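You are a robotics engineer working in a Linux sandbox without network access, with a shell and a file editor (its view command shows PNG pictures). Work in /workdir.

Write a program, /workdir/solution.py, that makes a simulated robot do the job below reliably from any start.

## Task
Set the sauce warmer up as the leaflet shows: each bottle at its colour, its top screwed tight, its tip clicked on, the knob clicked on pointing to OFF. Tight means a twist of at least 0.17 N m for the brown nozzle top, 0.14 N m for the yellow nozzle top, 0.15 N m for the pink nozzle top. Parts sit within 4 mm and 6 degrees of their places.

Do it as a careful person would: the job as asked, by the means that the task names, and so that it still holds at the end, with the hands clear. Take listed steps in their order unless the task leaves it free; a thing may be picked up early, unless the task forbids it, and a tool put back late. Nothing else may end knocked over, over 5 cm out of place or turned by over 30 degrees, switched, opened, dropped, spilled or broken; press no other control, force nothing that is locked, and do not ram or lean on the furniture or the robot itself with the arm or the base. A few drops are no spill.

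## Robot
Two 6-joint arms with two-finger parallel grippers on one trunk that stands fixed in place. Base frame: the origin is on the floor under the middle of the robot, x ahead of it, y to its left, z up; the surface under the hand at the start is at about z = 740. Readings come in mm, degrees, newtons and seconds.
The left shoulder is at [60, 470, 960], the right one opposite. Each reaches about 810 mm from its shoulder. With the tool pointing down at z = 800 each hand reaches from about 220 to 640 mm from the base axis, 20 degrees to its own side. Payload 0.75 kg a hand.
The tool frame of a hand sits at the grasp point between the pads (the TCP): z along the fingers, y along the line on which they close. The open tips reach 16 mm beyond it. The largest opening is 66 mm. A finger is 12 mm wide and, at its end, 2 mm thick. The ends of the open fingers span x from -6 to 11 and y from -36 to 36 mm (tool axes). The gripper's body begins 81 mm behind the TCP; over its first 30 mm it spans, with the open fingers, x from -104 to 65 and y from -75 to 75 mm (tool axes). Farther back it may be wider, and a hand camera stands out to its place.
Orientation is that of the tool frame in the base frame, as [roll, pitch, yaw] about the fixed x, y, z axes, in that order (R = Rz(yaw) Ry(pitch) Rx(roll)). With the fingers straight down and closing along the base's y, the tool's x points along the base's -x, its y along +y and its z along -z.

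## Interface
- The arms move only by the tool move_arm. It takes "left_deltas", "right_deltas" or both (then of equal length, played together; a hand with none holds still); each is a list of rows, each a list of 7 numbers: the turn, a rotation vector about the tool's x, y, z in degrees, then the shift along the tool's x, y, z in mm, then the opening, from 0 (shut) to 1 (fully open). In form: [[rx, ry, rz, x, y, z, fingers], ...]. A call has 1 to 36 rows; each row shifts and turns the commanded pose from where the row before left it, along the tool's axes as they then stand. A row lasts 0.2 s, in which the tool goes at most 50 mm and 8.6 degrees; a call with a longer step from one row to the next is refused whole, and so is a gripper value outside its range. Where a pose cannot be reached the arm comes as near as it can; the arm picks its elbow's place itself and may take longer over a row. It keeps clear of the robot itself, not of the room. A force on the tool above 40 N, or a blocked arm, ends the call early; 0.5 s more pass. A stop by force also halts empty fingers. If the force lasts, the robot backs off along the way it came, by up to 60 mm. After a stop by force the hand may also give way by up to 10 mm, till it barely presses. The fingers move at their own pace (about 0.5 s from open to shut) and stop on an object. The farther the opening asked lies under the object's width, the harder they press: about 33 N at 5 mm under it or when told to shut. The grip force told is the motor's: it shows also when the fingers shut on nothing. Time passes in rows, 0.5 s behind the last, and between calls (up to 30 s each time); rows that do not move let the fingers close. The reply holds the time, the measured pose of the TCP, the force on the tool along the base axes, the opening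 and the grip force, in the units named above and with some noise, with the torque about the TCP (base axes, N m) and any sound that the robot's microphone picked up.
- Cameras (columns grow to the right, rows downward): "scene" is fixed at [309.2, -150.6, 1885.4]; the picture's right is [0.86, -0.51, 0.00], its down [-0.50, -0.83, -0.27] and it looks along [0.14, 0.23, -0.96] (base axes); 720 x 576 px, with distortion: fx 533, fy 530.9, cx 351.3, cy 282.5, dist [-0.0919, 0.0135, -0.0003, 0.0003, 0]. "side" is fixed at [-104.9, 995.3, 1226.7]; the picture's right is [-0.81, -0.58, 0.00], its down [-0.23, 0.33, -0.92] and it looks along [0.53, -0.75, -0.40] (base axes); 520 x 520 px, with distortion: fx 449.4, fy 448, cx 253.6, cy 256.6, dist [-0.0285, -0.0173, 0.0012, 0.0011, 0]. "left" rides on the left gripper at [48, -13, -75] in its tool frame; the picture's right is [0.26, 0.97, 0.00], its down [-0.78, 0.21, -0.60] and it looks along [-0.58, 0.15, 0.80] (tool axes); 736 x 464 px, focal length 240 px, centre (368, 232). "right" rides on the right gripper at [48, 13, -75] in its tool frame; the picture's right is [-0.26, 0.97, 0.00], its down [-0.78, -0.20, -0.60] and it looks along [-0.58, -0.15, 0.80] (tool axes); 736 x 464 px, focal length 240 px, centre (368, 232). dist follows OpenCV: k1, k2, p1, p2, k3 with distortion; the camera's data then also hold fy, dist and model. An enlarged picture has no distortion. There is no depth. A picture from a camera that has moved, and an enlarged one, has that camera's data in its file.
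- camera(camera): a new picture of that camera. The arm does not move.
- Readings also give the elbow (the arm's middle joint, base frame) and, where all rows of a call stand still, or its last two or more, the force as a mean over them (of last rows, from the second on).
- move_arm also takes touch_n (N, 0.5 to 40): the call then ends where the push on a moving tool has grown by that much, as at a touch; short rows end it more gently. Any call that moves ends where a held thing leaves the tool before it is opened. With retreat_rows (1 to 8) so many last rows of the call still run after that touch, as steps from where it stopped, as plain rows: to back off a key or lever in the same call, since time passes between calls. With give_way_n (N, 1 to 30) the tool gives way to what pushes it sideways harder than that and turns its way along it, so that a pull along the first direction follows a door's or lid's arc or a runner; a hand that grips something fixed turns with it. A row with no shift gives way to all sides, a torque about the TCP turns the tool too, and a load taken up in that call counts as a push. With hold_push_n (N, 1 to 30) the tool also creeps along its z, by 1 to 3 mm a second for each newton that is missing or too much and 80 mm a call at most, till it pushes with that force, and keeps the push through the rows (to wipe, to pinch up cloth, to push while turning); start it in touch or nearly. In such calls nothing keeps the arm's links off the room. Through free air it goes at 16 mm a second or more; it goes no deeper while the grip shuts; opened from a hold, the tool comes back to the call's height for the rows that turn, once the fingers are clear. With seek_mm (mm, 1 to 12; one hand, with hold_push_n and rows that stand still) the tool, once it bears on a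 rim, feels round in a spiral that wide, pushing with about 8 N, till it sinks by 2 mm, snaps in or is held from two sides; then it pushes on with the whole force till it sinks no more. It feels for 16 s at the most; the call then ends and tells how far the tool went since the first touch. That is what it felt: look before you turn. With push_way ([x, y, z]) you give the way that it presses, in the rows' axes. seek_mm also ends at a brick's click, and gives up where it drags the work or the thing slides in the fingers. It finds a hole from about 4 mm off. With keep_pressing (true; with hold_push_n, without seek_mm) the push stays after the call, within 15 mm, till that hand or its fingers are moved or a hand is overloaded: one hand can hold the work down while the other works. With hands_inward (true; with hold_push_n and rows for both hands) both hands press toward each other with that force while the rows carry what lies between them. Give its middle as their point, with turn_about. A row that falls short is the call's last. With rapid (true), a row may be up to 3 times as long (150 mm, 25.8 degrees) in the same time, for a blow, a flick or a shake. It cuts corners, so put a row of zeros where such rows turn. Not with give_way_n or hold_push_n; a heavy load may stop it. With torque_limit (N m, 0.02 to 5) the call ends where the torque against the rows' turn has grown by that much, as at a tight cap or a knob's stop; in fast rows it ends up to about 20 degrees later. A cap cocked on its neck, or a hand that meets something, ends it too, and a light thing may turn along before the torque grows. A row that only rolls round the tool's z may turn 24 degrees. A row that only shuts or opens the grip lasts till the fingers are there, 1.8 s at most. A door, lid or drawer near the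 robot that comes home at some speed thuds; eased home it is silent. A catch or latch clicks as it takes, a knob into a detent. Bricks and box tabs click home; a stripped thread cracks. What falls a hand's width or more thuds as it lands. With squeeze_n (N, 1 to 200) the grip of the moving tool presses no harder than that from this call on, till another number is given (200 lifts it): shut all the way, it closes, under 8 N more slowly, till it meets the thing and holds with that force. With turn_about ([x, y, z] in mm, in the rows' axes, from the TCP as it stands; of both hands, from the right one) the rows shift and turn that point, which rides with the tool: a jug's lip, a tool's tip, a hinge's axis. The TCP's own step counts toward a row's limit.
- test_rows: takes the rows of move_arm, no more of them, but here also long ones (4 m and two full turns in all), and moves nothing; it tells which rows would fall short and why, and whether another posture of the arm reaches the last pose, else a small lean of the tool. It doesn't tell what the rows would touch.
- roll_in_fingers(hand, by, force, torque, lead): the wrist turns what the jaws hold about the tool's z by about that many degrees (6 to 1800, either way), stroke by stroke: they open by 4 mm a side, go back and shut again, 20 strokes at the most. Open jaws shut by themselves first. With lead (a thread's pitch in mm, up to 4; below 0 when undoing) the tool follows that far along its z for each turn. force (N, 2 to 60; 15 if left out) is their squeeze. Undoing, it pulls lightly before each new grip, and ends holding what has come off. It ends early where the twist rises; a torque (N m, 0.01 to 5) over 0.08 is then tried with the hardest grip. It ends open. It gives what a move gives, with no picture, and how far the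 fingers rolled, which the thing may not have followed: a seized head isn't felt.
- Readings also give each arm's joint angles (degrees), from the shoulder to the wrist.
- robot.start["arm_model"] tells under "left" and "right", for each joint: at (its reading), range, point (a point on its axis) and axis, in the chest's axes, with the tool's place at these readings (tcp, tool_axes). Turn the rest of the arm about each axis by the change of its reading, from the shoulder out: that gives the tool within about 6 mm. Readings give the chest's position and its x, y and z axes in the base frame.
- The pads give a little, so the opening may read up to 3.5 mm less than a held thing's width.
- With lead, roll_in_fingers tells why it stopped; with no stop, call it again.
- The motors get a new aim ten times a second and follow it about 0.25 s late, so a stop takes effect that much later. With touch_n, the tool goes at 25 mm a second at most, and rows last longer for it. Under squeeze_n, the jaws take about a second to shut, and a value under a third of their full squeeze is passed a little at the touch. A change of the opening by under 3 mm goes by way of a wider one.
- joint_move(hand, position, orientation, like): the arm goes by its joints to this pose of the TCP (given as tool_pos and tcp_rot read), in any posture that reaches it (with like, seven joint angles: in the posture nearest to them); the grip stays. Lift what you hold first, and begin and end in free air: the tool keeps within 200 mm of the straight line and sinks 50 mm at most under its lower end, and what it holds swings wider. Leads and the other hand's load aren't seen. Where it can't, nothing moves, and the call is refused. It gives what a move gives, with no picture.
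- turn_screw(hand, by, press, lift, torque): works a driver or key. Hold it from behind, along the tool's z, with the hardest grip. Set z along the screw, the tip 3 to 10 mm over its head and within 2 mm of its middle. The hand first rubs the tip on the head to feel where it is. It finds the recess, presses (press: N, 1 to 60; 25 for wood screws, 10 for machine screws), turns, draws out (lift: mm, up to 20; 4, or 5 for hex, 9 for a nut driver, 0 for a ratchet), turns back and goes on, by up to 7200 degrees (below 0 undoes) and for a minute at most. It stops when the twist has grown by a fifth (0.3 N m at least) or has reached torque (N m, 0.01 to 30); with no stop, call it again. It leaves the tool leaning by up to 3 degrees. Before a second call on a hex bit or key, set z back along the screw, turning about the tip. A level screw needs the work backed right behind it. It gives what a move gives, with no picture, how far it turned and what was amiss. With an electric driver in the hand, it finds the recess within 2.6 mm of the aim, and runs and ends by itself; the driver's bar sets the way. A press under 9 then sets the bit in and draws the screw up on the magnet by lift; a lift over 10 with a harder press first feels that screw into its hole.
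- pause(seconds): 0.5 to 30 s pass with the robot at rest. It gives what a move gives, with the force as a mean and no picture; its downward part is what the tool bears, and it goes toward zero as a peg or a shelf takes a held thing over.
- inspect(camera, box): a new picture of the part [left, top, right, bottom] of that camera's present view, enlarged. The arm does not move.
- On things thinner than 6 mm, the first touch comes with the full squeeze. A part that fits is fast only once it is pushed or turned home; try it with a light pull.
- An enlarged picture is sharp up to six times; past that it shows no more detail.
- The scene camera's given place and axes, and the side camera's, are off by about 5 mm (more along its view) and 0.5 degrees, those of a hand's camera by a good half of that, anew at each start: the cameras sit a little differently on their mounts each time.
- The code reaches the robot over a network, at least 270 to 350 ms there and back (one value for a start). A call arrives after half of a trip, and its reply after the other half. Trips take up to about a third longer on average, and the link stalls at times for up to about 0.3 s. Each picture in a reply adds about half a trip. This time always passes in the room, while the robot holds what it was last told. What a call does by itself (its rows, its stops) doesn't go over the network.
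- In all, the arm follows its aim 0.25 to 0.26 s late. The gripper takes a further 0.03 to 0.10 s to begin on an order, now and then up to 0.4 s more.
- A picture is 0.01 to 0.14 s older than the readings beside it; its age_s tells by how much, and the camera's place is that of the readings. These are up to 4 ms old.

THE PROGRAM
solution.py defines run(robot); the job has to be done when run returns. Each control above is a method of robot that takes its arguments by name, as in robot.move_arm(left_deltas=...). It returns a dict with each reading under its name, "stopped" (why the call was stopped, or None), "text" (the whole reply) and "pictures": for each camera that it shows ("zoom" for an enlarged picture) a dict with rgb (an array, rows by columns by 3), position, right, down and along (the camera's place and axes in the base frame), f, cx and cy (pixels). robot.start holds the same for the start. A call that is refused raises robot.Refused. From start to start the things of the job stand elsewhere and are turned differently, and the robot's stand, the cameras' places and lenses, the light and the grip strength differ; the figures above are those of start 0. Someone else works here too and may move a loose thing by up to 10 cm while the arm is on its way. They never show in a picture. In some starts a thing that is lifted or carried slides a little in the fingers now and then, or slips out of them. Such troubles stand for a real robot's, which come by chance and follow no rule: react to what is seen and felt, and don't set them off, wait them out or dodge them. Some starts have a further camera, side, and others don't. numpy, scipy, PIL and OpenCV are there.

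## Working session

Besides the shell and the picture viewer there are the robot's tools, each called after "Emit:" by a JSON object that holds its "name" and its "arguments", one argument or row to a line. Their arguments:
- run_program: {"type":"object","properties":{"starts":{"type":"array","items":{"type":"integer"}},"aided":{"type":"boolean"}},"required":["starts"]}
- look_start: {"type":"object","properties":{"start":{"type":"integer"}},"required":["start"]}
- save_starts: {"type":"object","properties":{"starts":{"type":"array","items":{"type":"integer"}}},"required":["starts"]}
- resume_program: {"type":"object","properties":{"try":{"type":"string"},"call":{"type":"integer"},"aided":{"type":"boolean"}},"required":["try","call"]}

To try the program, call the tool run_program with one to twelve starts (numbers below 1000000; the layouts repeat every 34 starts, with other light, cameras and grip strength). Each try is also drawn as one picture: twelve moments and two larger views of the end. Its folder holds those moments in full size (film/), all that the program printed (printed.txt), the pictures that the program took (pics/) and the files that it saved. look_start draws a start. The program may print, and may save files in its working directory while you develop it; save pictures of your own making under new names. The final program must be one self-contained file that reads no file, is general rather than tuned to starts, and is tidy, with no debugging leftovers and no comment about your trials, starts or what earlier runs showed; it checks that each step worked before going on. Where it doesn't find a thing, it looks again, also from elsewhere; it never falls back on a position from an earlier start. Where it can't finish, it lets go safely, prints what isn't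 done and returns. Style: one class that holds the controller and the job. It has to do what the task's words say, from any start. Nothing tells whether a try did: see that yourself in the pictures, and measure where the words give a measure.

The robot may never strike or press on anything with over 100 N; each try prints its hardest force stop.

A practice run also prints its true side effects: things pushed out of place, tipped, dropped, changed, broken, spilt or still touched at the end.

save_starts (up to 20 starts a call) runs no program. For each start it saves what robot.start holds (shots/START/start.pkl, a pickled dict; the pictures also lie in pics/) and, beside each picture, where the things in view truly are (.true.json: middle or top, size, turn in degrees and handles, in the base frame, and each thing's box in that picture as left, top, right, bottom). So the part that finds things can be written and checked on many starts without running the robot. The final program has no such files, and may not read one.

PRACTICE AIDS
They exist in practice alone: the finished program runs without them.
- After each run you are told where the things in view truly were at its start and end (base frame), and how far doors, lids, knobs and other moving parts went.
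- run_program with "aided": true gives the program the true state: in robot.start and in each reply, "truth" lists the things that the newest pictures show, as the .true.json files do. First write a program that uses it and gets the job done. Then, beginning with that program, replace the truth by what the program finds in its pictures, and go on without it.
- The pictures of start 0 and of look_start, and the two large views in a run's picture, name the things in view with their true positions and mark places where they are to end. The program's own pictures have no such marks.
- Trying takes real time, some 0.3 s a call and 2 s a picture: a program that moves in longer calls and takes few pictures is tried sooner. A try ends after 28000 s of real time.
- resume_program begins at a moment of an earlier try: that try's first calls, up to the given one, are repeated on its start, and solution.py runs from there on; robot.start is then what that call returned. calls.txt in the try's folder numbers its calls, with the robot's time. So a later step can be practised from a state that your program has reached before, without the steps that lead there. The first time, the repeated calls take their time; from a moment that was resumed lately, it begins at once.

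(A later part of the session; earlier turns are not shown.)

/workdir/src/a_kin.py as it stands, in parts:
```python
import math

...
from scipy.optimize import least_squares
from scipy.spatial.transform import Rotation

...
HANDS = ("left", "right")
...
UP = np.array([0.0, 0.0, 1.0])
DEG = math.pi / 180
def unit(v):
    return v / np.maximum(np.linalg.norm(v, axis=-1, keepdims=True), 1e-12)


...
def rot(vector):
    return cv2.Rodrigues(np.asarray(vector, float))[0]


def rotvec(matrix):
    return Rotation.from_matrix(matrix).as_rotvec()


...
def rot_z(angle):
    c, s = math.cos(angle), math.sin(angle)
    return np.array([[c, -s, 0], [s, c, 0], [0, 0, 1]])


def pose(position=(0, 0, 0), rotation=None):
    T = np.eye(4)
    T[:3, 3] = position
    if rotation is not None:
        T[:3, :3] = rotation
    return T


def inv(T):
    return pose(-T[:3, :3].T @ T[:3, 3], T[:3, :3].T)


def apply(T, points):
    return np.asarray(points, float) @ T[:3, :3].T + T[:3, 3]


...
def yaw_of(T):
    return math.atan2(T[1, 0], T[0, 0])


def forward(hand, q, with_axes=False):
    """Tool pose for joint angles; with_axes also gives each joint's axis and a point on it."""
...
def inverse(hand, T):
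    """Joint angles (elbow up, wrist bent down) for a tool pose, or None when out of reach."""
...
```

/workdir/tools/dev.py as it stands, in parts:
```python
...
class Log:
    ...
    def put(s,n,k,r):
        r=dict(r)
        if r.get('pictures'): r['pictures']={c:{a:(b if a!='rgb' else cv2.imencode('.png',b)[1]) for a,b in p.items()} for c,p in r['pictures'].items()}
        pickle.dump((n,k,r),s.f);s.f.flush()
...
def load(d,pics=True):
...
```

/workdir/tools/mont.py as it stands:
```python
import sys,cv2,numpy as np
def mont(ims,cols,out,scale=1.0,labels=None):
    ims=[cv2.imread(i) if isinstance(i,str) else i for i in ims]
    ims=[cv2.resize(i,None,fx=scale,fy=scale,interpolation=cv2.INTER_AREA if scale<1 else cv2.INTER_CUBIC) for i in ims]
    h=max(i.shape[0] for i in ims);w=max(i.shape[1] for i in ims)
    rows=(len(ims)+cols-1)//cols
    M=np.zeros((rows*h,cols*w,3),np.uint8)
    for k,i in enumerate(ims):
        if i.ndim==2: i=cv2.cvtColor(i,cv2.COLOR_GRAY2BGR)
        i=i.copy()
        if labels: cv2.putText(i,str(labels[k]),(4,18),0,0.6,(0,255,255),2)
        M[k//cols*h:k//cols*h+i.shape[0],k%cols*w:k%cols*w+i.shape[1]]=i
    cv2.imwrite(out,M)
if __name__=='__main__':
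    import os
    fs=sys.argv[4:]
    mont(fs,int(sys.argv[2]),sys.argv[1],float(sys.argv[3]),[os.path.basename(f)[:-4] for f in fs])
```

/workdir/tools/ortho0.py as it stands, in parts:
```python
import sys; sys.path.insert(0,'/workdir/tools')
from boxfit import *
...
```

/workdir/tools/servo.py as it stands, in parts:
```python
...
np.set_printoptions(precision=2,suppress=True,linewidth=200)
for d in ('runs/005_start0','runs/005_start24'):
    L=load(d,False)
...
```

```bash
cd /workdir; sed -i 's/^from scipy.spatial.transform import Rotation/from scipy.spatial import ConvexHull\nfrom scipy.spatial.transform import Rotation/; s/^import math$/import itertools\nimport math\nfrom types import SimpleNamespace/' src/a_kin.py
cat > src/b_shape.py <<'E'
from a_kin import *  #DEV


# ----------------------------------------------------------------------------------------------
# Shapes. An edge sample is a row: point, tangent and the normals of the two faces that meet there.
# ----------------------------------------------------------------------------------------------
def circle(radius, count, x=0.0, y=0.0):
    """Points and tangents round a circle, anticlockwise."""
    a = (np.arange(count) + 0.5) * 2 * math.pi / count
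    return np.c_[x + radius * np.cos(a), y + radius * np.sin(a), -np.sin(a), np.cos(a)]


def rectangle(length, width, counts, x=0.0, y=0.0, corner=2.0):
    """Points and tangents along the straight sides of a rectangle, anticlockwise."""
    sides = []
    for k, (along, across) in enumerate([(length, width), (width, length)] * 2):
        s = (np.arange(counts[k % 2]) + 0.5) / counts[k % 2] - 0.5
        t = rot_z(k * math.pi / 2)[:2, 0]
        points = np.outer(s * (along - 2 * corner), t) + np.array([t[1], -t[0]]) * across / 2
        sides.append(np.c_[points + [x, y], np.tile(t, (len(s), 1))])
    return np.vstack(sides)


def level(outline, z):
    return np.c_[outline[:, :2], np.full(len(outline), float(z))]


def rim(outline, z, above=90.0, below=0.0):
    """A level edge; above and below are the elevations of its faces' normals (180: a hole)."""
    out = np.c_[outline[:, 3], -outline[:, 2], np.zeros(len(outline))]
    normals = [out * math.cos(a * DEG) + UP * math.sin(a * DEG) for a in (above, below)]
    return np.hstack([level(outline, z), level(outline[:, 2:], 0)] + normals)


def line(start, end, count, normal, other):
    start, end = np.array(start, float), np.array(end, float)
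    points = start + np.outer((np.arange(count) + 0.5) / count, end - start)
    return np.c_[points, np.tile(np.r_[unit(end - start), normal, other], (count, 1))]


def posts(length, width, low, high, count, x=0.0):
    """The four upright edges of a box."""
    return np.vstack([line([x + i * length / 2, j * width / 2, low],
                           [x + i * length / 2, j * width / 2, high], count, [i, 0, 0], [0, j, 0])
                      for i in (-1, 1) for j in (-1, 1)])


def moved_edges(T, edges):
    turned = (edges.reshape(-1, 3) @ T[:3, :3].T).reshape(-1, 12)
    turned[:, :3] += T[:3, 3]
    return turned


def grid(*values):
    return np.array(list(itertools.product(*values)), float)


def shape(edges, solids, profile=()):
    """A shape from its edge samples and the corner points of its convex pieces."""
    corners = np.vstack(solids)
    planes = [np.unique(ConvexHull(s).equations.round(5), axis=0) for s in solids]
    middle = (corners.min(0) + corners.max(0)) / 2
    return SimpleNamespace(edges=np.vstack(edges), planes=planes, solids=solids, corners=corners,
                           profile=np.array(profile, float), middle=middle,
                           height=corners[:, 2].max(),
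                           radius=np.linalg.norm(corners[:, :2], axis=1).max(),
                           bound=np.linalg.norm(corners - middle, axis=1).max())


def turned(profile, pieces, counts, edges=(), solids=()):
    """A shape turned from (radius, height) pairs; pieces are the profile's convex stretches."""
    steps = np.diff(profile, axis=0)
    slopes = np.r_[-90, np.degrees(np.arctan2(-steps[:, 0], steps[:, 1])), 90]
    rims = [rim(circle(r, n), z, slopes[k + 1], slopes[k])
            for k, ((r, z), n) in enumerate(zip(profile, counts)) if n]
    hulls = [np.vstack([level(circle(r, 16), z) for r, z in profile[a:b + 1]]) for a, b in pieces]
    return shape(rims + list(edges), hulls + list(solids), profile)


def outline_from(body, eye):
    """Edge samples as seen from eye, those of a turned shape's flanks included: points, tangents,
    outward directions, which face the eye and which lie on the silhouette."""
    E = body.edges
    to_eye = unit(eye - E[:, :3])
    first, second = (np.sum(E[:, k:k + 3] * to_eye, axis=1) > 0 for k in (6, 9))
    parts = [(E[:, :3], E[:, 3:6], E[:, 6:9] + E[:, 9:], first | second, first ^ second)]
    for (r0, z0), (r1, z1) in zip(body.profile, body.profile[1:]):
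        count = int(min(16, (z1 - z0) // 1.6))
        if not count:
            continue
        cosine = (r0 + (eye[2] - z0) * (r1 - r0) / (z1 - z0)) / (math.hypot(*eye[:2]) + 1e-9)
        for side in (-1, 1):
            a = math.atan2(eye[1], eye[0]) + side * math.acos(np.clip(cosine, -1, 1))
            out = rot_z(a)[:, 0]
            L = line(out * r0 + UP * z0, out * r1 + UP * z1, count, out, out)
            seen = np.full(count, abs(cosine) < 0.9)
            parts.append((L[:, :3], L[:, 3:6], L[:, 6:9], seen, seen))
    return [np.concatenate(column) for column in zip(*parts)]


def hidden(body, points, eye, margin):
    """Which points the body, grown by margin, hides from the eye (all in the body's frame)."""
    result = np.zeros(len(points), bool)
    for planes in body.planes:
        at_point = points @ planes[:, :3].T + planes[:, 3] - margin
        at_eye = planes[:, :3] @ eye + planes[:, 3] - margin
        crossing = at_point / (at_point - at_eye + 1e-9)
        enter = np.where(at_point > 0, np.where(at_eye > 0, 2.0, crossing), 0.0).max(1)
        leave = np.where((at_point <= 0) & (at_eye > 0), crossing, 1.0).min(1)
        result |= enter < leave
    return result


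def distance(body, points):
    """About how far points (in the body's frame) lie outside the body."""
    return np.min([(points @ p[:, :3].T + p[:, 3]).max(1) for p in body.planes], axis=0)
E
cat > src/d_see.py <<'E'
from b_shape import *  #DEV


# ----------------------------------------------------------------------------------------------
# Pictures
# ----------------------------------------------------------------------------------------------
def make_view(picture, white):
    axes = np.c_[picture["right"], picture["down"], picture["along"]]
    return SimpleNamespace(image=picture["rgb"].astype(np.float32) / np.float32(white),
                           f=float(picture["f"]), fy=float(picture.get("fy", picture["f"])),
                           cx=float(picture["cx"]) - 0.5, cy=float(picture["cy"]) - 0.5,
                           dist=[float(k) for k in picture.get("dist", ())][:2],
                           told=pose(picture["position"], Rotation.from_matrix(axes).as_matrix()))


def white_of(picture):
    """The colour cast of a camera, from the bright and nearly grey pixels of a whole picture."""
    pixels = picture["rgb"].reshape(-1, 3).astype(float) + 1
    pixels = pixels[(pixels.min(1) > 0.55 * pixels.max(1)) & (pixels.max(1) < 248)]
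    pixels = pixels[pixels[:, 1] >= np.percentile(pixels[:, 1], 75)]
    return np.median(pixels / pixels[:, :1], axis=0)


def project(view, points):
    """Pixels of points given in the camera's frame; what lies behind it falls far outside."""
    depth = np.maximum(points[..., 2], 1.0)
    x, y = points[..., 0] / depth, points[..., 1] / depth
    if view.dist:
        r2 = np.minimum(x * x + y * y, 1.5)
        gain = 1 + r2 * (view.dist[0] + view.dist[1] * r2)
        x, y = x * gain, y * gain
    return np.stack([view.f * x + view.cx, view.fy * y + view.cy], axis=-1)


def sample(image, pixels):
    return cv2.remap(image, pixels.astype(np.float32, copy=False), None, cv2.INTER_LINEAR)


def nudged(T, step, about):
    """T after a turn step[:3] about the point `about` and a shift step[3:], in its own axes."""
    R = rot(step[:3])
    return T @ pose(about + step[3:] - R @ about, R)


def visible_edges(view, body, T, blockers):
    """The body's edge samples that the picture shows. T and the blockers' poses are in the
    camera's frame. Gives the points, their pixels and outward normals there, and the silhouette."""
    eye = inv(T)[:3, 3]
    points, tangents, outward, seen, silhouette = outline_from(body, eye)
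    placed = apply(T, points)
    pixels = project(view, placed)
    seen = seen & ~hidden(body, points, eye, -0.3)
    whole = max(seen.sum(), 1)
    seen &= np.all((pixels > 3) & (pixels < np.array(view.image.shape[1::-1]) - 4), axis=1)
    for other, where, margin in blockers:
        back = inv(where)
        seen[seen] = ~hidden(other, apply(back, placed[seen]), back[:3, 3], margin)
    along = unit(project(view, apply(T, points + 0.1 * tangents)) - pixels)
    normals = along[:, ::-1] * [1, -1]
    away = project(view, apply(T, points + 0.1 * outward)) - pixels
    normals *= np.where(np.sum(normals * away, axis=1) < 0, -1, 1)[:, None]
    return SimpleNamespace(points=points[seen], tangents=tangents[seen], pixels=pixels[seen],
                           normals=normals[seen], silhouette=silhouette[seen],
                           index=np.flatnonzero(seen),  #DEV
                           share=seen.sum() / whole)


def contrast(change, brightness):
    """How strong a colour change is, with a change of hue counting more than one of shade."""
    relative = change / (brightness + 25)
    shade = relative.mean(-1, keepdims=True)
    return np.sqrt(shade[..., 0] ** 2 + 3 * np.sum((relative - shade) ** 2, axis=-1))


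def edge_peaks(view, seen, reach, stride):
    """Places (pixels along the normal) and strengths of the picture's edges near each sample."""
    steps = np.arange(-math.ceil(reach / stride) - 3, math.ceil(reach / stride) + 4) * stride
    pixels = seen.pixels[:, None] + steps[:, None] * seen.normals[:, None]
    side = (seen.normals[:, ::-1] * [stride, -stride])[:, None]
    colours = sum(sample(view.image, pixels + k * side) for k in (-1.5, -0.5, 0.5, 1.5)) / 4
    change = colours[:, 2:] - colours[:, :-2]
    strength = contrast(change, cv2.blur(colours, (5, 1))[:, 1:-1])[:, 1:-1]
    size = contrast(change, colours.mean(1, keepdims=True))
    before, here, after = size[:, :-2], size[:, 1:-1], size[:, 2:]
    peak = (here > before) & (here >= after)
    shift = 0.5 * (after - before) / np.maximum(2 * here - before - after, 1e-6)
    inside = np.all((pixels > 2) & (pixels < np.array(view.image.shape[1::-1]) - 3), axis=2)
    strength = strength ** 2 / (strength ** 2 + 0.07 ** 2) * (0.7 + np.minimum(strength, 0.3))
    return steps[2:-2] + np.where(peak, shift, 0) * stride, strength * (peak & inside[:, 2:-2])


def fit_edges(view, body, T, spread, reach, blockers=(), prior=None):
    """Fits the body's pose in the camera's frame to the picture's edges, starting from T.
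    spread: how far each of the six pose values may stray from prior; reach: how far to look (mm).
    Gives the pose, what the picture tells of it (information matrix) and the share of edges met."""
    prior = T if prior is None else prior
    scale = view.f / max(apply(T, body.middle)[2], 40.0)
    stride = float(np.clip(scale / 6, 1, 2))
    fine = max(0.7, 0.17 * scale)
    result = SimpleNamespace(pose=T, information=np.zeros((6, 6)), support=0.0, share=0.0)
    for width in np.geomspace(max(reach * scale / 2, 2 * fine), fine, 4):
        seen = visible_edges(view, body, T, blockers)
        if len(seen.points) < 12:
            return result
        places, strengths = edge_peaks(view, seen, 2.5 * width + 2, stride)
        rows = np.arange(len(places))
        for _ in range(4):
            def offsets(step):
                pixels = project(view, apply(nudged(T, step, body.middle), seen.points))
                return np.sum((pixels - seen.pixels) * seen.normals, axis=1)
            now = offsets(np.zeros(6))
            J = np.stack([(offsets(step) - now) * 1e4 for step in np.eye(6) * 1e-4], axis=1)
            likely = strengths * np.exp(-0.5 * ((places - now[:, None]) / width) ** 2)
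            best = likely.argmax(1)
            weights = likely[rows, best]
            information = J.T @ (J * weights[:, None]) / (2 * width) ** 2
            back = inv(T) @ prior
            to_prior = np.r_[rotvec(back[:3, :3]), apply(back, body.middle) - body.middle]
            pull = J.T @ (weights * (places[rows, best] - now)) / (2 * width) ** 2
            T = nudged(T, np.linalg.solve(information + np.diag(spread ** -2.0),
                                          pull + to_prior / spread ** 2), body.middle)
    return SimpleNamespace(pose=T, information=information, support=float(weights.mean()),
                           seen=seen, weights=weights, found=seen.pixels + seen.normals * places[rows, best][:, None],  #DEV
                           share=seen.share)


def edge_field(image, blur):
    """For each pixel the direction of the edges near it, as the cosine and sine of twice the angle;
    a clean edge gives about 1."""
    smooth = cv2.GaussianBlur(image, (0, 0), 0.7)
    slopes = []
    for dx in (1, 0):
        relative = cv2.Sobel(smooth, cv2.CV_32F, dx, 1 - dx, scale=0.25) / (smooth + 25)
        shade = relative.mean(2, keepdims=True)
        slopes.append(0.58 * shade + 1.7 * (relative - shade))
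    gx, gy = slopes
    field = np.dstack([np.sum(gx * gx - gy * gy, axis=2), np.sum(2 * gx * gy, axis=2)])
    size = np.linalg.norm(field, axis=2)
    field /= (cv2.dilate(size, np.ones((3, 3))) + 0.06 ** 2)[..., None]
    return cv2.GaussianBlur(field, (0, 0), blur) * math.hypot(blur, 1)


def placed_at(poses, points):
    """Points under many poses at once: poses x points x 3."""
    poses = poses.astype(np.float32)
    return np.float32(points) @ poses[:, :3, :3].transpose(0, 2, 1) + poses[:, None, :3, 3]


def edge_match(view, field, poses, points, tangents):
    """How well each edge sample meets an edge of the picture, under each pose; also its pixel."""
    pixels = project(view, placed_at(poses, points))
    along = project(view, placed_at(poses, points + tangents)) - pixels
    x, y = along[..., 0], along[..., 1]
    found = sample(field, pixels)
    match = (found[..., 0] * (y * y - x * x) - found[..., 1] * 2 * x * y) / (x * x + y * y + 1e-9)
    return np.clip(match, -0.3, 1), pixels


def reduced(view, factor):
    """The same view with a smaller picture."""
    if factor >= 1:
        return view
    image = cv2.resize(view.image, None, fx=factor, fy=factor, interpolation=cv2.INTER_AREA)
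    return SimpleNamespace(**{**vars(view), "image": image, "f": view.f * factor,
                              "fy": view.fy * factor, "cx": (view.cx + 0.5) * factor - 0.5,
                              "cy": (view.cy + 0.5) * factor - 0.5})
E
cat > tools/geo.py <<'E'
import sys; sys.path.insert(0,'/workdir/tools')
from dev import *
from d_see import *
from mont import mont
np.set_printoptions(precision=2,suppress=True,linewidth=200)
MOUNT={'left':pose([48,-12.7,-75],rot(np.radians([-31.146,-23.976,72.432]))),'right':pose([48,12.7,-75],rot(np.radians([-25.673,-33.356,100.788])))}
def housing(L=312,W=133,H=84,wl=226,ww=96,wx=-32,wy=5.5,lx=-35,lp=72,ly=-54,ll=69,lw=16,foot=14,sx=118,sy=5.5,sr=7,sz=2):
    E=[rim(rectangle(L,W,(36,18)),H),rim(rectangle(wl,ww,(28,14),wx,wy),H,90,180),posts(L,W,foot,H,7),rim(rectangle(L,W,(16,8)),foot,0,0)]
    E+=[rim(rectangle(ll,lw,(5,2),lx+k*lp,ly),H,90,90) for k in(-1,0,1)]+[rim(circle(sr,12,sx,sy),H+sz)]
    S=[grid((-L/2,L/2),(-W/2,wy-ww/2),(0,H)),grid((-L/2,L/2),(wy+ww/2,W/2),(0,H)),grid((-L/2,wx-wl/2),(-W/2,W/2),(0,H)),grid((wx+wl/2,L/2),(-W/2,W/2),(0,H))]
    return shape(E,S)
def fingers(op,x0=-2.5,x1=8.5,z=16,b0=-12,b1=30,t0=2,t1=18,bo=30):
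    E=[];S=[]
    for s in(-1,1):
        y=s*op/2;n=[0,-s,0]
        E+=[line([x0,y,z],[x1,y,z],8,n,[0,0,1]),line([x0,y,z],[x0+(b0-x0)*.6,y,z-.6*76],14,n,[-1,0,0]),line([x1,y+s*t0,z],[x1+(bo-x1)*.6,y+s*(t0+(t1-t0)*.6),z-.6*76],14,[1,0,0],[0,s,0]),line([x1,y,z],[x1+(b1-x1)*.6,y,z-.6*76],10,n,[1,0,0])]
        S+=[np.vstack([grid((x0,x1),(y,y+s*t0),(z,)),grid((b0,b1),(y,y+s*t1),(z-76,))])]
    return shape(E,S)
def draw(view,fits,scale=1):
    im=cv2.resize(np.clip(view.image[...,::-1],0,255).astype(np.uint8),None,fx=scale,fy=scale,interpolation=cv2.INTER_CUBIC)
    for f in fits:
        if not hasattr(f,'seen'): continue
        for p,w in zip(project(view,apply(f.pose,f.seen.points)),f.weights):
            cv2.circle(im,tuple((((p+.5)*scale-.5)*16).astype(int)),20,(0,255,0) if w>.4 else (255,100,0),-1,cv2.LINE_AA,4)
    return im
def tpose(t): return pose([*t['centre'][:2],740],rot_z(t['yaw']*DEG))
def handviews(L):
    V=[];W={h:white_of(L[0][2]['pictures'][h]) for h in HANDS}
    for n,k,r in L:
        if n in('camera','inspect') and k['camera'] in HANDS:
            h=k['camera'];v=make_view(list(r['pictures'].values())[0],W[h]);v.hand=h;v.zoom=n=='inspect';v.tool=v.told@inv(MOUNT[h]);v.q=inverse(h,v.tool);V.append(v)
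    return V
def boot(v,body,Tw):
    bl=[(fingers(66),inv(MOUNT[v.hand]),4)]
    T0=inv(v.told)@Tw;seen=visible_edges(v,body,T0,bl)
    if len(seen.points)<30: return None
    s=reduced(v,.5);F=edge_field(s.image,1.5);g=grid(*[np.arange(-7,7.1,1)*DEG]*3)
    P=np.array([inv(v.tool@pose([0,0,0],rot(a))@MOUNT[v.hand])@Tw for a in g])
    sc=edge_match(s,F,P,seen.points,seen.tangents)[0].mean(1)
    return max([fit_edges(v,body,P[i],np.r_[[.1]*3,[20]*3],8,bl) for i in np.argsort(-sc)[:12:3]],key=lambda f:f.support)
E
python3 - <<'E'
import sys; sys.path.insert(0,'/workdir/tools')
from geo import *
L=load('runs/005_start0');V=handviews(L);T={t['name']:t for t in L[0][2]['truth']}
ims=[];t=time.time()
for v in V[:48:2]:
    f=boot(v,housing(),tpose(T['warmer housing']))
    if f is None: continue
    E=tpose(T['warmer housing'])@inv(f.pose)@inv(MOUNT['left'])
    print('%.2f %.2f'%(f.support,f.share),np.degrees(rotvec(E[:3,:3]@v.tool[:3,:3].T)),E[:3,3]-v.tool[:3,3]);ims.append(draw(v,[f]))
print(time.time()-t);mont(ims[:6],3,'view/a.png',.9)
E
```

```text
0.83 0.71 [-0.84 -1.45 -3.23] [-6.92  0.54 -1.27]
0.72 0.73 [ 1.08 -2.53 -3.01] [-6.73 -3.36 -1.23]
0.77 0.89 [ 0.03 -2.   -2.97] [-10.5   -1.81  -2.2 ]
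0.76 0.62 [ 0.36 -0.35 -3.14] [-2.86 -0.94  0.02]
0.72 0.72 [-0.68 -1.08 -3.26] [0.56 2.77 0.08]
0.69 0.64 [-0.44 -0.72 -3.14] [-1.5  -0.75 -1.26]
0.78 0.67 [-0.24 -2.04 -3.08] [-6.35  1.44  0.74]
0.71 0.81 [ 0.3  -0.97 -3.15] [-2.46 -3.65 -1.89]
0.81 0.48 [ 0.09 -1.2  -2.85] [-2.54  0.03  0.12]
0.82 0.48 [ 0.19 -1.39 -2.88] [-2.7  -0.21  0.02]
0.74 0.76 [ 0.46 -1.04 -3.09] [-3.39 -3.52  1.19]
0.77 0.66 [ 0.19 -1.49 -3.1 ] [-1.97 -1.15  0.02]
0.79 0.70 [-0.21 -1.23 -3.08] [-2.85 -2.89 -2.86]
0.77 0.70 [-1.58 -0.22 -3.01] [-1.07  7.29 -2.33]
0.75 0.70 [ 0.29 -2.04 -3.15] [-5.49 -6.7   1.28]
0.77 0.65 [-0.6  -0.79 -3.14] [ 0.99  1.51 -0.4 ]
0.79 0.70 [ 0.58 -0.5  -3.08] [-0.59 -3.47 -2.18]
0.80 0.91 [-0.1  -1.66 -3.18] [-6.8  -2.19 -1.52]
0.77 0.67 [ 0.42  0.4  -3.21] [-0.7   0.69  0.18]
0.75 0.71 [-0.7  -0.94 -3.27] [-2.57  0.11  1.27]
0.83 0.68 [-0.99 -0.11 -3.23] [-1.19  1.77 -0.4 ]
0.82 0.79 [-0.52 -1.42 -3.21] [-4.82 -0.25 -1.01]
0.76 0.85 [-0.1  -1.6  -3.03] [-0.97 -1.46 -1.39]
0.72 0.66 [ 0.2   0.44 -3.21] [ 0.09 -0.77  0.15]
3.4893898963928223
```

View /workdir/view/a.png

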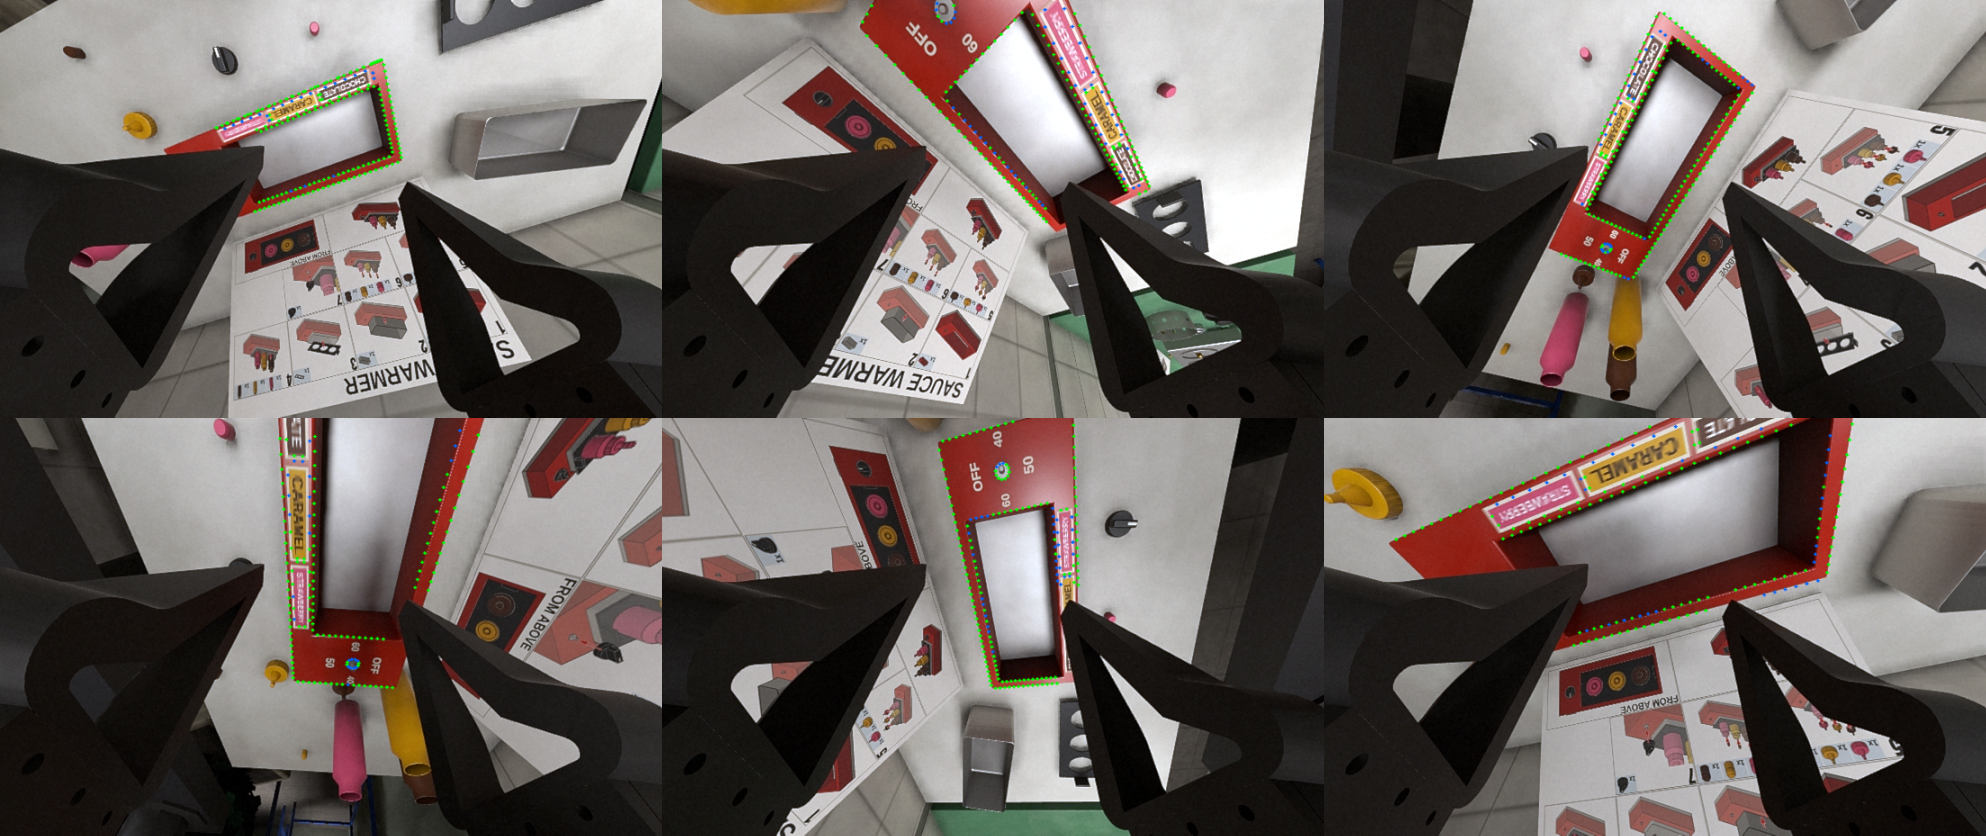

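```bash
cd /workdir; cat >> tools/geo.py <<'E'
def pan(L=224,W=94,H=84,bl=224,bw=94,fz=2,il=221,iw=91):
    E=[rim(rectangle(L,W,(30,12),corner=10),H,90,0),rim(rectangle(bl,bw,(16,6),corner=10),0,0,-90),rim(rectangle(il,iw,(16,6),corner=10),fz,180,90)]
    S=[grid((-L/2,L/2),(s*W/2,s*(W/2-1.5)),(0,H)) for s in(-1,1)]+[grid((s*L/2,s*(L/2-1.5)),(-W/2,W/2),(0,H)) for s in(-1,1)]+[grid((-L/2,L/2),(-W/2,W/2),(0,1.5))]
    return shape(E,S)
def plate(L=232,W=98,H=13,t=4,p=72,r=27,tx=113.5,tt=4,tw=32,th=33):
    E=[rim(rectangle(L,W,(24,10)),H),rim(rectangle(L,W,(12,6)),H-t,0,-90)]+[rim(circle(r,24,k*p),H,90,180) for k in(-1,0,1)]
    S=[grid((-L/2,L/2),(-W/2,W/2),(H-t,H))]
    for s in(-1,1):
        E+=[rim(rectangle(tt,tw,(1,6),s*tx,corner=1),th),posts(tt,tw,H,th,3,s*tx)];S+=[grid((s*tx-tt/2,s*tx+tt/2),(-tw/2,tw/2),(H,th))]
    return shape(E,S)
def bottle(r=26,z1=122,rn=16.5,z2=135,H=149,ri=15.5): return turned([(r,0),(r,z1),(rn,z2),(rn,H)],[(0,2),(2,3)],[24,32,0,40],[rim(circle(ri,24),H,90,180)])
def top(r=20,z1=16,rc=8.5,rc2=4,z2=32,rs=3.25,H=42): return turned([(r,0),(r,z1),(rc,z1),(rc2,z2),(rs,z2),(rs,H)],[(0,1),(2,3),(4,5)],[32,48,16,0,0,12])
def cap(r=7,z1=15.5,rt=5,H=19): return turned([(r,0),(r,z1),(rt,H)],[(0,2)],[24,16,24])
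def knob(r=17,z1=10,r2=15,z2=14,bl=30,bw=10,H=26): return turned([(r,0),(r,z1),(r2,z2)],[(0,2)],[32,32,24],[rim(rectangle(bw,bl,(3,8)),H),posts(bw,bl,z2,H,3)],[grid((-bw/2,bw/2),(-bl/2,bl/2),(z2,H))])
def leaflet(): return shape([line([0,0,0],[1,0,0],2,UP,UP)],[np.vstack([grid((-210,210),(-96,60),(0,)),grid((-210,210),(96,),(265,))])])
import inspect
B=dict(housing=housing,pan=pan,plate=plate,bottle=bottle,top=top,cap=cap,knob=knob)
def defaults(f): return {k:float(p.default) for k,p in inspect.signature(f).parameters.items() if p.default is not inspect._empty}
E
cat > tools/bundle.py <<'E'
from geo import *
D={k:defaults(f) for k,f in B.items()};D0={k:dict(v) for k,v in D.items()}
views=[];objs=[]
for run in ('005_start0','005_start24'):
    L=load('runs/'+run);T={t['name']:t for t in L[0][2]['truth']}
    O=[SimpleNamespace(kind=n.split()[-1],name=n,T0=tpose(t),T=tpose(t)) for n,t in T.items() if n!='leaflet'];objs+=O
    bodies={k:B[k]() for k in B}
    V=handviews(L)
    for v,z in zip(V[::2],V[1::2]):
        bl=[(fingers(66),inv(MOUNT[v.hand]),4)];P=[];Tn=[]
        for o in O:
            s=visible_edges(v,bodies[o.kind],inv(v.told)@o.T,bl+[(bodies[p.kind],inv(v.told)@p.T,1) for p in O if p is not o])
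            P.append(apply(o.T,s.points));Tn.append(s.tangents@o.T[:3,:3].T)
        P=np.vstack(P);Tn=np.vstack(Tn);s=reduced(v,.5);F=edge_field(s.image,1.3);g=grid(*[np.arange(-6,6.1,.8)*DEG]*3)
        C=np.array([inv(v.tool@pose([0,0,0],rot(a))@MOUNT[v.hand]) for a in g]);sc=edge_match(s,F,C,P,Tn)[0].mean(1)
        for u in(v,z): u.C=C[sc.argmax()];u.O=O;u.run=run;u.image=u.image.astype(np.float16)
        views.append((v,z))
keys=[(k,d) for k in D for d in D[k]];nd=len(keys);no=len(objs)
for i,o in enumerate(objs): o.i=nd+3*i
for it,width in enumerate([5,3,2,2,1.5,1.5,1,1,.8,.8,.8]):
    bodies={k:B[k](**D[k]) for k in B};pert={(k,d):B[k](**{**D[k],d:D[k][d]+.001}) for k,d in keys}
    N=nd+3*no;A=np.zeros((N,N));b=np.zeros(N);keep=[];tot=[]
    for v,z in views:
        Js=[];rs=[];ws=[]
        for u in ((v,z) if it>2 else (v,)):
            u=SimpleNamespace(**vars(u));u.image=u.image.astype(np.float32)
            for o in v.O:
                body=bodies[o.kind];T=v.C@o.T
                if T[2,3]<30 or np.linalg.norm(T[:3,3])>520: continue
                s=visible_edges(u,body,T,[(fingers(66),inv(MOUNT[v.hand]),5)]+[(bodies[p.kind],v.C@p.T,2) for p in v.O if p is not o and p.kind in('housing','pan','bottle')])
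                if len(s.points)<10: continue
                wd=width*(1.3 if u.zoom else 1)
                pl,st=edge_peaks(u,s,2.5*wd+2,1);lk=st*np.exp(-.5*(pl/wd)**2);j=lk.argmax(1);rows=np.arange(len(j))
                off=lambda X:np.sum((project(u,X)-s.pixels)*s.normals,1)
                J=np.zeros((len(j),N+6));X=apply(T,s.points)
                for a,e in enumerate(np.eye(6)*1e-4): J[:,N+a]=off(apply(pose(e[3:],rot(e[:3])),X))*1e4
                for a,e in enumerate(np.eye(3)*1e-4): J[:,o.i+a]=off(apply(T@pose([e[0],e[1],0],rot_z(e[2])),s.points))*1e4
                n0=len(outline_from(body,inv(T)[:3,3])[0])
                if it>1:
                  for a,(k,d) in enumerate(keys):
                    if k==o.kind:
                        Q=outline_from(pert[k,d],inv(T)[:3,3])[0]
                        if len(Q)==n0: J[:,a]=off(apply(T,Q[s.index]))*1e3
                Js.append(J);rs.append(pl[rows,j]);ws.append(lk[rows,j])
        J=np.vstack(Js);r=np.concatenate(rs);w=np.concatenate(ws);H=J.T@(J*w[:,None]);g=J.T@(w*r)
        Hc=np.linalg.inv(H[N:,N:]+np.diag([1e3]*3+[.05]*3));A+=H[:N,:N]-H[:N,N:]@Hc@H[N:,:N];b+=g[:N]-H[:N,N:]@Hc@g[N:]
        keep.append((Hc,H[N:,:N],g[N:]));v.cov=Hc;v.sup=w.mean();tot.append(w.mean())
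    for a,(k,d) in enumerate(keys): A[a,a]+=1.1;b[a]+=.1*(D0[k][d]-D[k][d])
    for o in objs:
        E=inv(o.T)@o.T0;w=np.array([30,30,30/DEG**2])*(1 if o.kind!='housing' else .1)*(1e3 if it<2 else 1);i=np.arange(o.i,o.i+3);A[i,i]+=w;b[i]+=w*[E[0,3],E[1,3],yaw_of(E)]
    x=np.linalg.solve(A,b)
    for a,(k,d) in enumerate(keys): D[k][d]+=x[a]
    for o in objs: o.T=o.T@pose([x[o.i],x[o.i+1],0],rot_z(x[o.i+2]))
    for (v,z),(Hc,Hn,g) in zip(views,keep): e=Hc@(g-Hn@x);v.C=pose(e[3:],rot(e[:3]))@v.C
    print(it,'%.3f %.3f'%(np.mean(tot),np.min(tot)),flush=True)
for k in D: print(k,{d:round(float(x),1) for d,x in D[k].items()})
print([(o.name[:2]+o.kind,(o.T-o.T0)[:2,3].round(1).tolist()) for o in objs])
pickle.dump((D,[dict(run=v.run,hand=v.hand,q=v.q,qz=z.q,C=inv(v.C),cov=v.cov,sup=v.sup,O=[(o.kind,o.name,o.T) for o in v.O]) for v,z in views]),open('view/bundle.pkl','wb'))
E
time PYTHONPATH=tools python3 tools/bundle.py
```

```text
Traceback (most recent call last):
  File "/workdir/tools/bundle.py", line 1, in <module>
    from geo import *
  File "/workdir/tools/geo.py", line 2, in <module>
    from dev import *
  File "/workdir/tools/dev.py", line 3, in <module>
    from a_kin import *
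  File "/workdir/src/a_kin.py", line 5, in <module>
    import cv2
ModuleNotFoundError: No module named 'cv2'

real	0m0.034s
user	0m0.030s
sys	0m0.004s
```

```bash
cd /workdir; echo $PYTHONPATH; time python3 tools/bundle.py
```

```text
0 0.899 0.750
1 0.887 0.672
2 0.853 0.605
3 0.882 0.648
4 0.860 0.579
5 0.856 0.589
6 0.809 0.610
7 0.815 0.612
8 0.779 0.581
9 0.780 0.623
10 0.781 0.624
housing {'L': 311.6, 'W': 131.3, 'H': 83.6, 'wl': 226.2, 'ww': 95.0, 'wx': -32.3, 'wy': 5.9, 'lx': -35.0, 'lp': 71.4, 'ly': -53.0, 'll': 69.1, 'lw': 14.3, 'foot': 20.2, 'sx': 119.1, 'sy': 6.0, 'sr': 7.1, 'sz': 3.4}
pan {'L': 222.7, 'W': 92.7, 'H': 82.5, 'bl': 227.5, 'bw': 91.1, 'fz': 0.9, 'il': 220.4, 'iw': 89.8}
plate {'L': 231.7, 'W': 97.9, 'H': 12.1, 't': 3.5, 'p': 71.0, 'r': 27.1, 'tx': 113.2, 'tt': 4.7, 'tw': 31.2, 'th': 31.8}
bottle {'r': 25.9, 'z1': 123.1, 'rn': 15.5, 'z2': 136.5, 'H': 148.1, 'ri': 15.5}
top {'r': 19.8, 'z1': 16.0, 'rc': 8.8, 'rc2': 4.2, 'z2': 32.0, 'rs': 3.0, 'H': 41.6}
cap {'r': 6.6, 'z1': 12.4, 'rt': 5.2, 'H': 18.7}
knob {'r': 16.9, 'z1': 7.3, 'r2': 15.6, 'z2': 12.1, 'bl': 27.8, 'bw': 9.4, 'H': 25.4}
[('wahousing', [-0.8, -0.2]), ('wapan', [-0.1, -0.0]), ('boplate', [0.1, -0.1]), ('brbottle', [-0.1, -0.4]), ('yebottle', [0.6, 0.5]), ('pibottle', [-0.2, 0.0]), ('brtop', [0.0, -0.1]), ('brcap', [0.3, -0.1]), ('yetop', [-0.4, 0.1]), ('yecap', [0.2, -0.2]), ('pitop', [-0.3, 0.3]), ('picap', [0.0, 0.1]), ('thknob', [0.0, -0.2]), ('wahousing', [-1.3, -0.2]), ('wapan', [0.1, 0.1]), ('boplate', [-0.1, -0.1]), ('brbottle', [0.6, -0.3]), ('yebottle', [0.4, 0.2]), ('pibottle', [0.3, -0.1]), ('brtop', [-0.0, -0.0]), ('brcap', [-0.3, 0.0]), ('yetop', [0.0, -0.1]), ('yecap', [-0.6, -0.5]), ('pitop', [0.1, 0.2]), ('picap', [0.0, 0.4]), ('thknob', [-0.4, 0.3])]
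real	1m21.610s
user	2m17.667s
sys	0m1.801s
```

```bash
cd /workdir; cat > tools/kinfit.py <<'E'
from geo import *
D,V=pickle.load(open('view/bundle.pkl','rb'))
def grav(h,q):
    T,ax,pt=forward(h,q,True)
    # masses: upper arm, forearm, hand (kg)
    c=[(pt[1]+pt[2])/2,(pt[2]+pt[3])/2,apply(T,[-10,0,-110])];m=[.8,.75,.9];first=[1,2,5]
    t=np.zeros(6)
    for ci,mi,f in zip(c,m,first):
        for j in range(f+1): t[j]+=ax[j]@np.cross(ci-pt[j],[0,0,-mi*9.81e-3])
    return t
for run in ('005_start0','005_start24'):
  for h in HANDS:
    W=[v for v in V if v['run']==run and v['hand']==h]
    Q=np.array([v['q'] for v in W]);G=np.array([grav(h,q) for q in Q]);S=np.sign(np.diff(Q,axis=0,prepend=Q[:1]))
    print(run,h,'creep',np.degrees(np.std([v['qz']-v['q'] for v in W],0)),'G',G.mean(0),G.std(0))
    def res(x,use):
        M=MOUNT[h]@pose(x[9:12],rot(x[6:9]*DEG));out=[]
        for v,g,s in zip(W,G,S):
            dq=x[:6]+x[12:18]*g*use[0]+x[18:24]*np.tanh(g/.05)*use[1]+x[24:30]*s*use[2]+x[30:36]*(v['q']-Q.mean(0))*use[3]
            A=pose(x[39:42]*use[4]+SHOULDER[h],rot(x[36:39]*DEG*use[4]))@pose(-SHOULDER[h])@forward(h,v['q']+dq*DEG);Bt=v['C']@inv(M)
            out.append(np.r_[np.degrees(rotvec(Bt[:3,:3]@A[:3,:3].T))*4,Bt[:3,3]-A[:3,3]])
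        return np.r_[np.ravel(out),x*np.r_[[.1]*6,[1.5]*3,[.15]*3,[.3]*27,[.1]*3]]
    for use in ([0,0,0,0,0],[1,0,0,0,0],[1,1,1,0,0],[1,1,1,1,1]):
        r=least_squares(res,np.zeros(42),args=(use,),loss='soft_l1');x=r.x
        print(' ',use,'mad',1.5*np.median(abs(r.fun[:-42].reshape(-1,6)),0)/[4,4,4,1,1,1],'off',x[:6],'mount',x[6:12])
        if use[0]: print('      ',*[f'{n}{x[12+6*i:18+6*i]}' for i,n in enumerate(['grav','sgn','dir','gain','base']) if use[i]])
E
python3 tools/kinfit.py
```

```text
005_start0 left creep [0.01 0.02 0.03 0.   0.01 0.  ] G [ 0.    7.6   3.66  0.01  0.01 -0.  ] [0.   1.45 0.17 0.11 0.07 0.  ]
  [0, 0, 0, 0, 0] mad [0.14 0.12 0.06 0.69 0.75 0.47] off [-0.14 -0.13  0.22  0.1  -0.22  2.58] mount [-0.24  0.09  0.1  -2.03 -2.63  1.92]
  [1, 0, 0, 0, 0] mad [0.15 0.11 0.07 0.66 0.85 0.43] off [-0.14 -0.35 -0.03  0.1  -0.21  2.58] mount [-0.24  0.09  0.1  -2.03 -2.73  2.18]
       grav[-0.    0.02  0.07  0.14  0.12 -0.24]
  [1, 1, 1, 0, 0] mad [0.14 0.09 0.06 0.65 0.73 0.39] off [-0.14 -0.27 -0.12  0.1  -0.21  2.57] mount [-0.23  0.09  0.1  -2.05 -2.67  2.25]
       grav[ 0.    0.02  0.11  0.09 -0.12 -0.01] sgn[-0.   -0.03 -0.01 -0.    0.02 -0.19] dir[ 0.02  0.01 -0.   -0.   -0.01  0.01]
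  [1, 1, 1, 1, 1] mad [0.18 0.09 0.04 0.33 0.67 0.21] off [ 0.02  0.88  0.13  0.02 -0.19  2.75] mount [-0.2   0.08  0.1  -1.93 -1.45  1.11]
       grav[ 0.   -0.07 -0.09  0.18  0.04 -0.01] sgn[ 0.    0.1   0.01 -0.02  0.   -0.25] dir[ 0.02  0.02  0.02  0.   -0.01  0.02] gain[ 0.05  0.17 -0.12  0.08  0.02 -0.01] base[-0.02 -0.31  0.   -2.22 -0.45 -0.63]
005_start0 right creep [0.01 0.02 0.03 0.   0.02 0.01] G [ 0.    8.11  3.73 -0.03  0.01  0.  ] [0.   0.55 0.07 0.12 0.07 0.01]
  [0, 0, 0, 0, 0] mad [0.12 0.1  0.04 0.58 0.4  0.35] off [ 1.    0.19 -0.05 -2.39 -0.11  1.4 ] mount [-0.25 -0.08 -0.08  3.04  0.78  1.95]
  [1, 0, 0, 0, 0] mad [0.11 0.11 0.04 0.5  0.4  0.43] off [ 1.    0.17 -1.04 -2.4  -0.15  1.4 ] mount [-0.24 -0.08 -0.08  3.02  0.89  1.77]
       grav[ 0.    0.    0.28 -0.14 -0.39 -0.01]
  [1, 1, 1, 0, 0] mad [0.11 0.09 0.05 0.56 0.38 0.43] off [ 1.    0.08 -1.5  -2.4  -0.06  1.4 ] mount [-0.24 -0.08 -0.08  3.03  0.69  2.12]
       grav[ 0.    0.01  0.42 -0.08  0.05  0.01] sgn[-0.    0.01 -0.17 -0.01 -0.02  0.05] dir[0.01 0.02 0.04 0.   0.03 0.02]
  [1, 1, 1, 1, 1] mad [0.07 0.1  0.03 0.59 0.33 0.33] off [ 0.72 -0.38 -0.32 -2.21  0.06  1.22] mount [-0.28 -0.05 -0.06  2.85  0.2   3.06]
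       grav[0.   0.02 0.22 0.5  0.11 0.  ] sgn[ 0.   -0.04 -0.04  0.02 -0.01  0.04] dir[ 0.02  0.01  0.04 -0.    0.02  0.  ] gain[ 0.25  0.14 -0.06  0.47 -0.    0.04] base[-0.02 -0.26  0.08  1.11  2.55 -1.83]
005_start24 left creep [0.01 0.02 0.03 0.   0.01 0.01] G [ 0.    6.47  3.6   0.01 -0.01 -0.  ] [0.   1.62 0.15 0.11 0.07 0.  ]
  [0, 0, 0, 0, 0] mad [0.16 0.16 0.07 0.59 1.17 0.49] off [ 1.23  0.04 -0.27 -2.58  0.88 -4.  ] mount [-0.36 -0.16 -0.16  1.66 -3.79  0.24]
  [1, 0, 0, 0, 0] mad [0.18 0.15 0.06 0.5  1.18 0.51] off [ 1.23  0.24  0.16 -2.58  0.9  -4.  ] mount [-0.35 -0.16 -0.16  1.71 -3.83  0.22]
       grav[ 0.   -0.02 -0.13 -0.27  0.52 -0.05]
  [1, 1, 1, 0, 0] mad [0.15 0.18 0.06 0.5  1.18 0.5 ] off [ 1.23  0.27 -0.09 -2.58  0.91 -4.  ] mount [-0.35 -0.16 -0.16  1.7  -3.89  0.28]
       grav[-0.   -0.03 -0.06  0.25  0.81 -0.01] sgn[-0.    0.03 -0.01 -0.09 -0.05 -0.07] dir[ 0.01  0.02  0.02 -0.04 -0.03  0.01]
  [1, 1, 1, 1, 1] mad [0.12 0.15 0.04 0.35 0.59 0.26] off [ 0.78  1.02  0.22 -2.58  0.62 -4.36] mount [-0.31 -0.15 -0.15  1.5  -3.63 -0.67]
       grav[ 0.   -0.19  0.02 -0.42 -0.27 -0.  ] sgn[ 0.    0.11  0.02 -0.03 -0.01 -0.03] dir[-0.    0.01  0.02  0.01  0.    0.01] gain[ 0.05  0.88 -0.18 -0.58 -0.34 -0.01] base[-0.11 -0.2   0.09  3.21  2.06 -0.47]
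005_start24 right creep [0.01 0.02 0.03 0.   0.01 0.01] G [ 0.    8.03  3.73 -0.05  0.01  0.  ] [0.   0.59 0.07 0.12 0.06 0.01]
  [0, 0, 0, 0, 0] mad [0.1  0.12 0.05 0.49 0.38 0.57] off [-0.95  0.74 -0.84  1.99  1.39  2.97] mount [ 0.02  0.   -0.01  2.83  5.13 -0.77]
  [1, 0, 0, 0, 0] mad [0.11 0.09 0.04 0.41 0.41 0.25] off [-0.95  1.49  0.2   1.96  1.26  2.96] mount [ 0.03 -0.02 -0.03  2.78  5.47 -1.42]
       grav[ 0.   -0.09 -0.25 -0.65 -0.41  0.76]
  [1, 1, 1, 0, 0] mad [0.1  0.07 0.03 0.37 0.42 0.28] off [-0.95  1.32  0.04  1.97  1.37  2.95] mount [ 0.02 -0.03 -0.03  2.68  5.21 -1.1 ]
       grav[-0.   -0.08 -0.24 -0.68 -0.76  0.02] sgn[0.   0.15 0.   0.   0.03 0.29] dir[-0.01  0.04  0.07 -0.02 -0.    0.02]
  [1, 1, 1, 1, 1] mad [0.08 0.07 0.03 0.27 0.32 0.2 ] off [-0.59  1.98 -0.12  1.84  1.26  3.24] mount [-0.02 -0.   -0.01  2.72  3.85  1.09]
       grav[-0.   -0.22 -0.04 -0.   -0.4   0.01] sgn[ 0.    0.22 -0.01  0.    0.02  0.14] dir[-0.    0.02  0.03 -0.01  0.    0.03] gain[ 0.11  0.9   0.12  0.22  0.15 -0.01] base[ 0.22  0.03 -0.07  2.97 -0.52  1.28]
```

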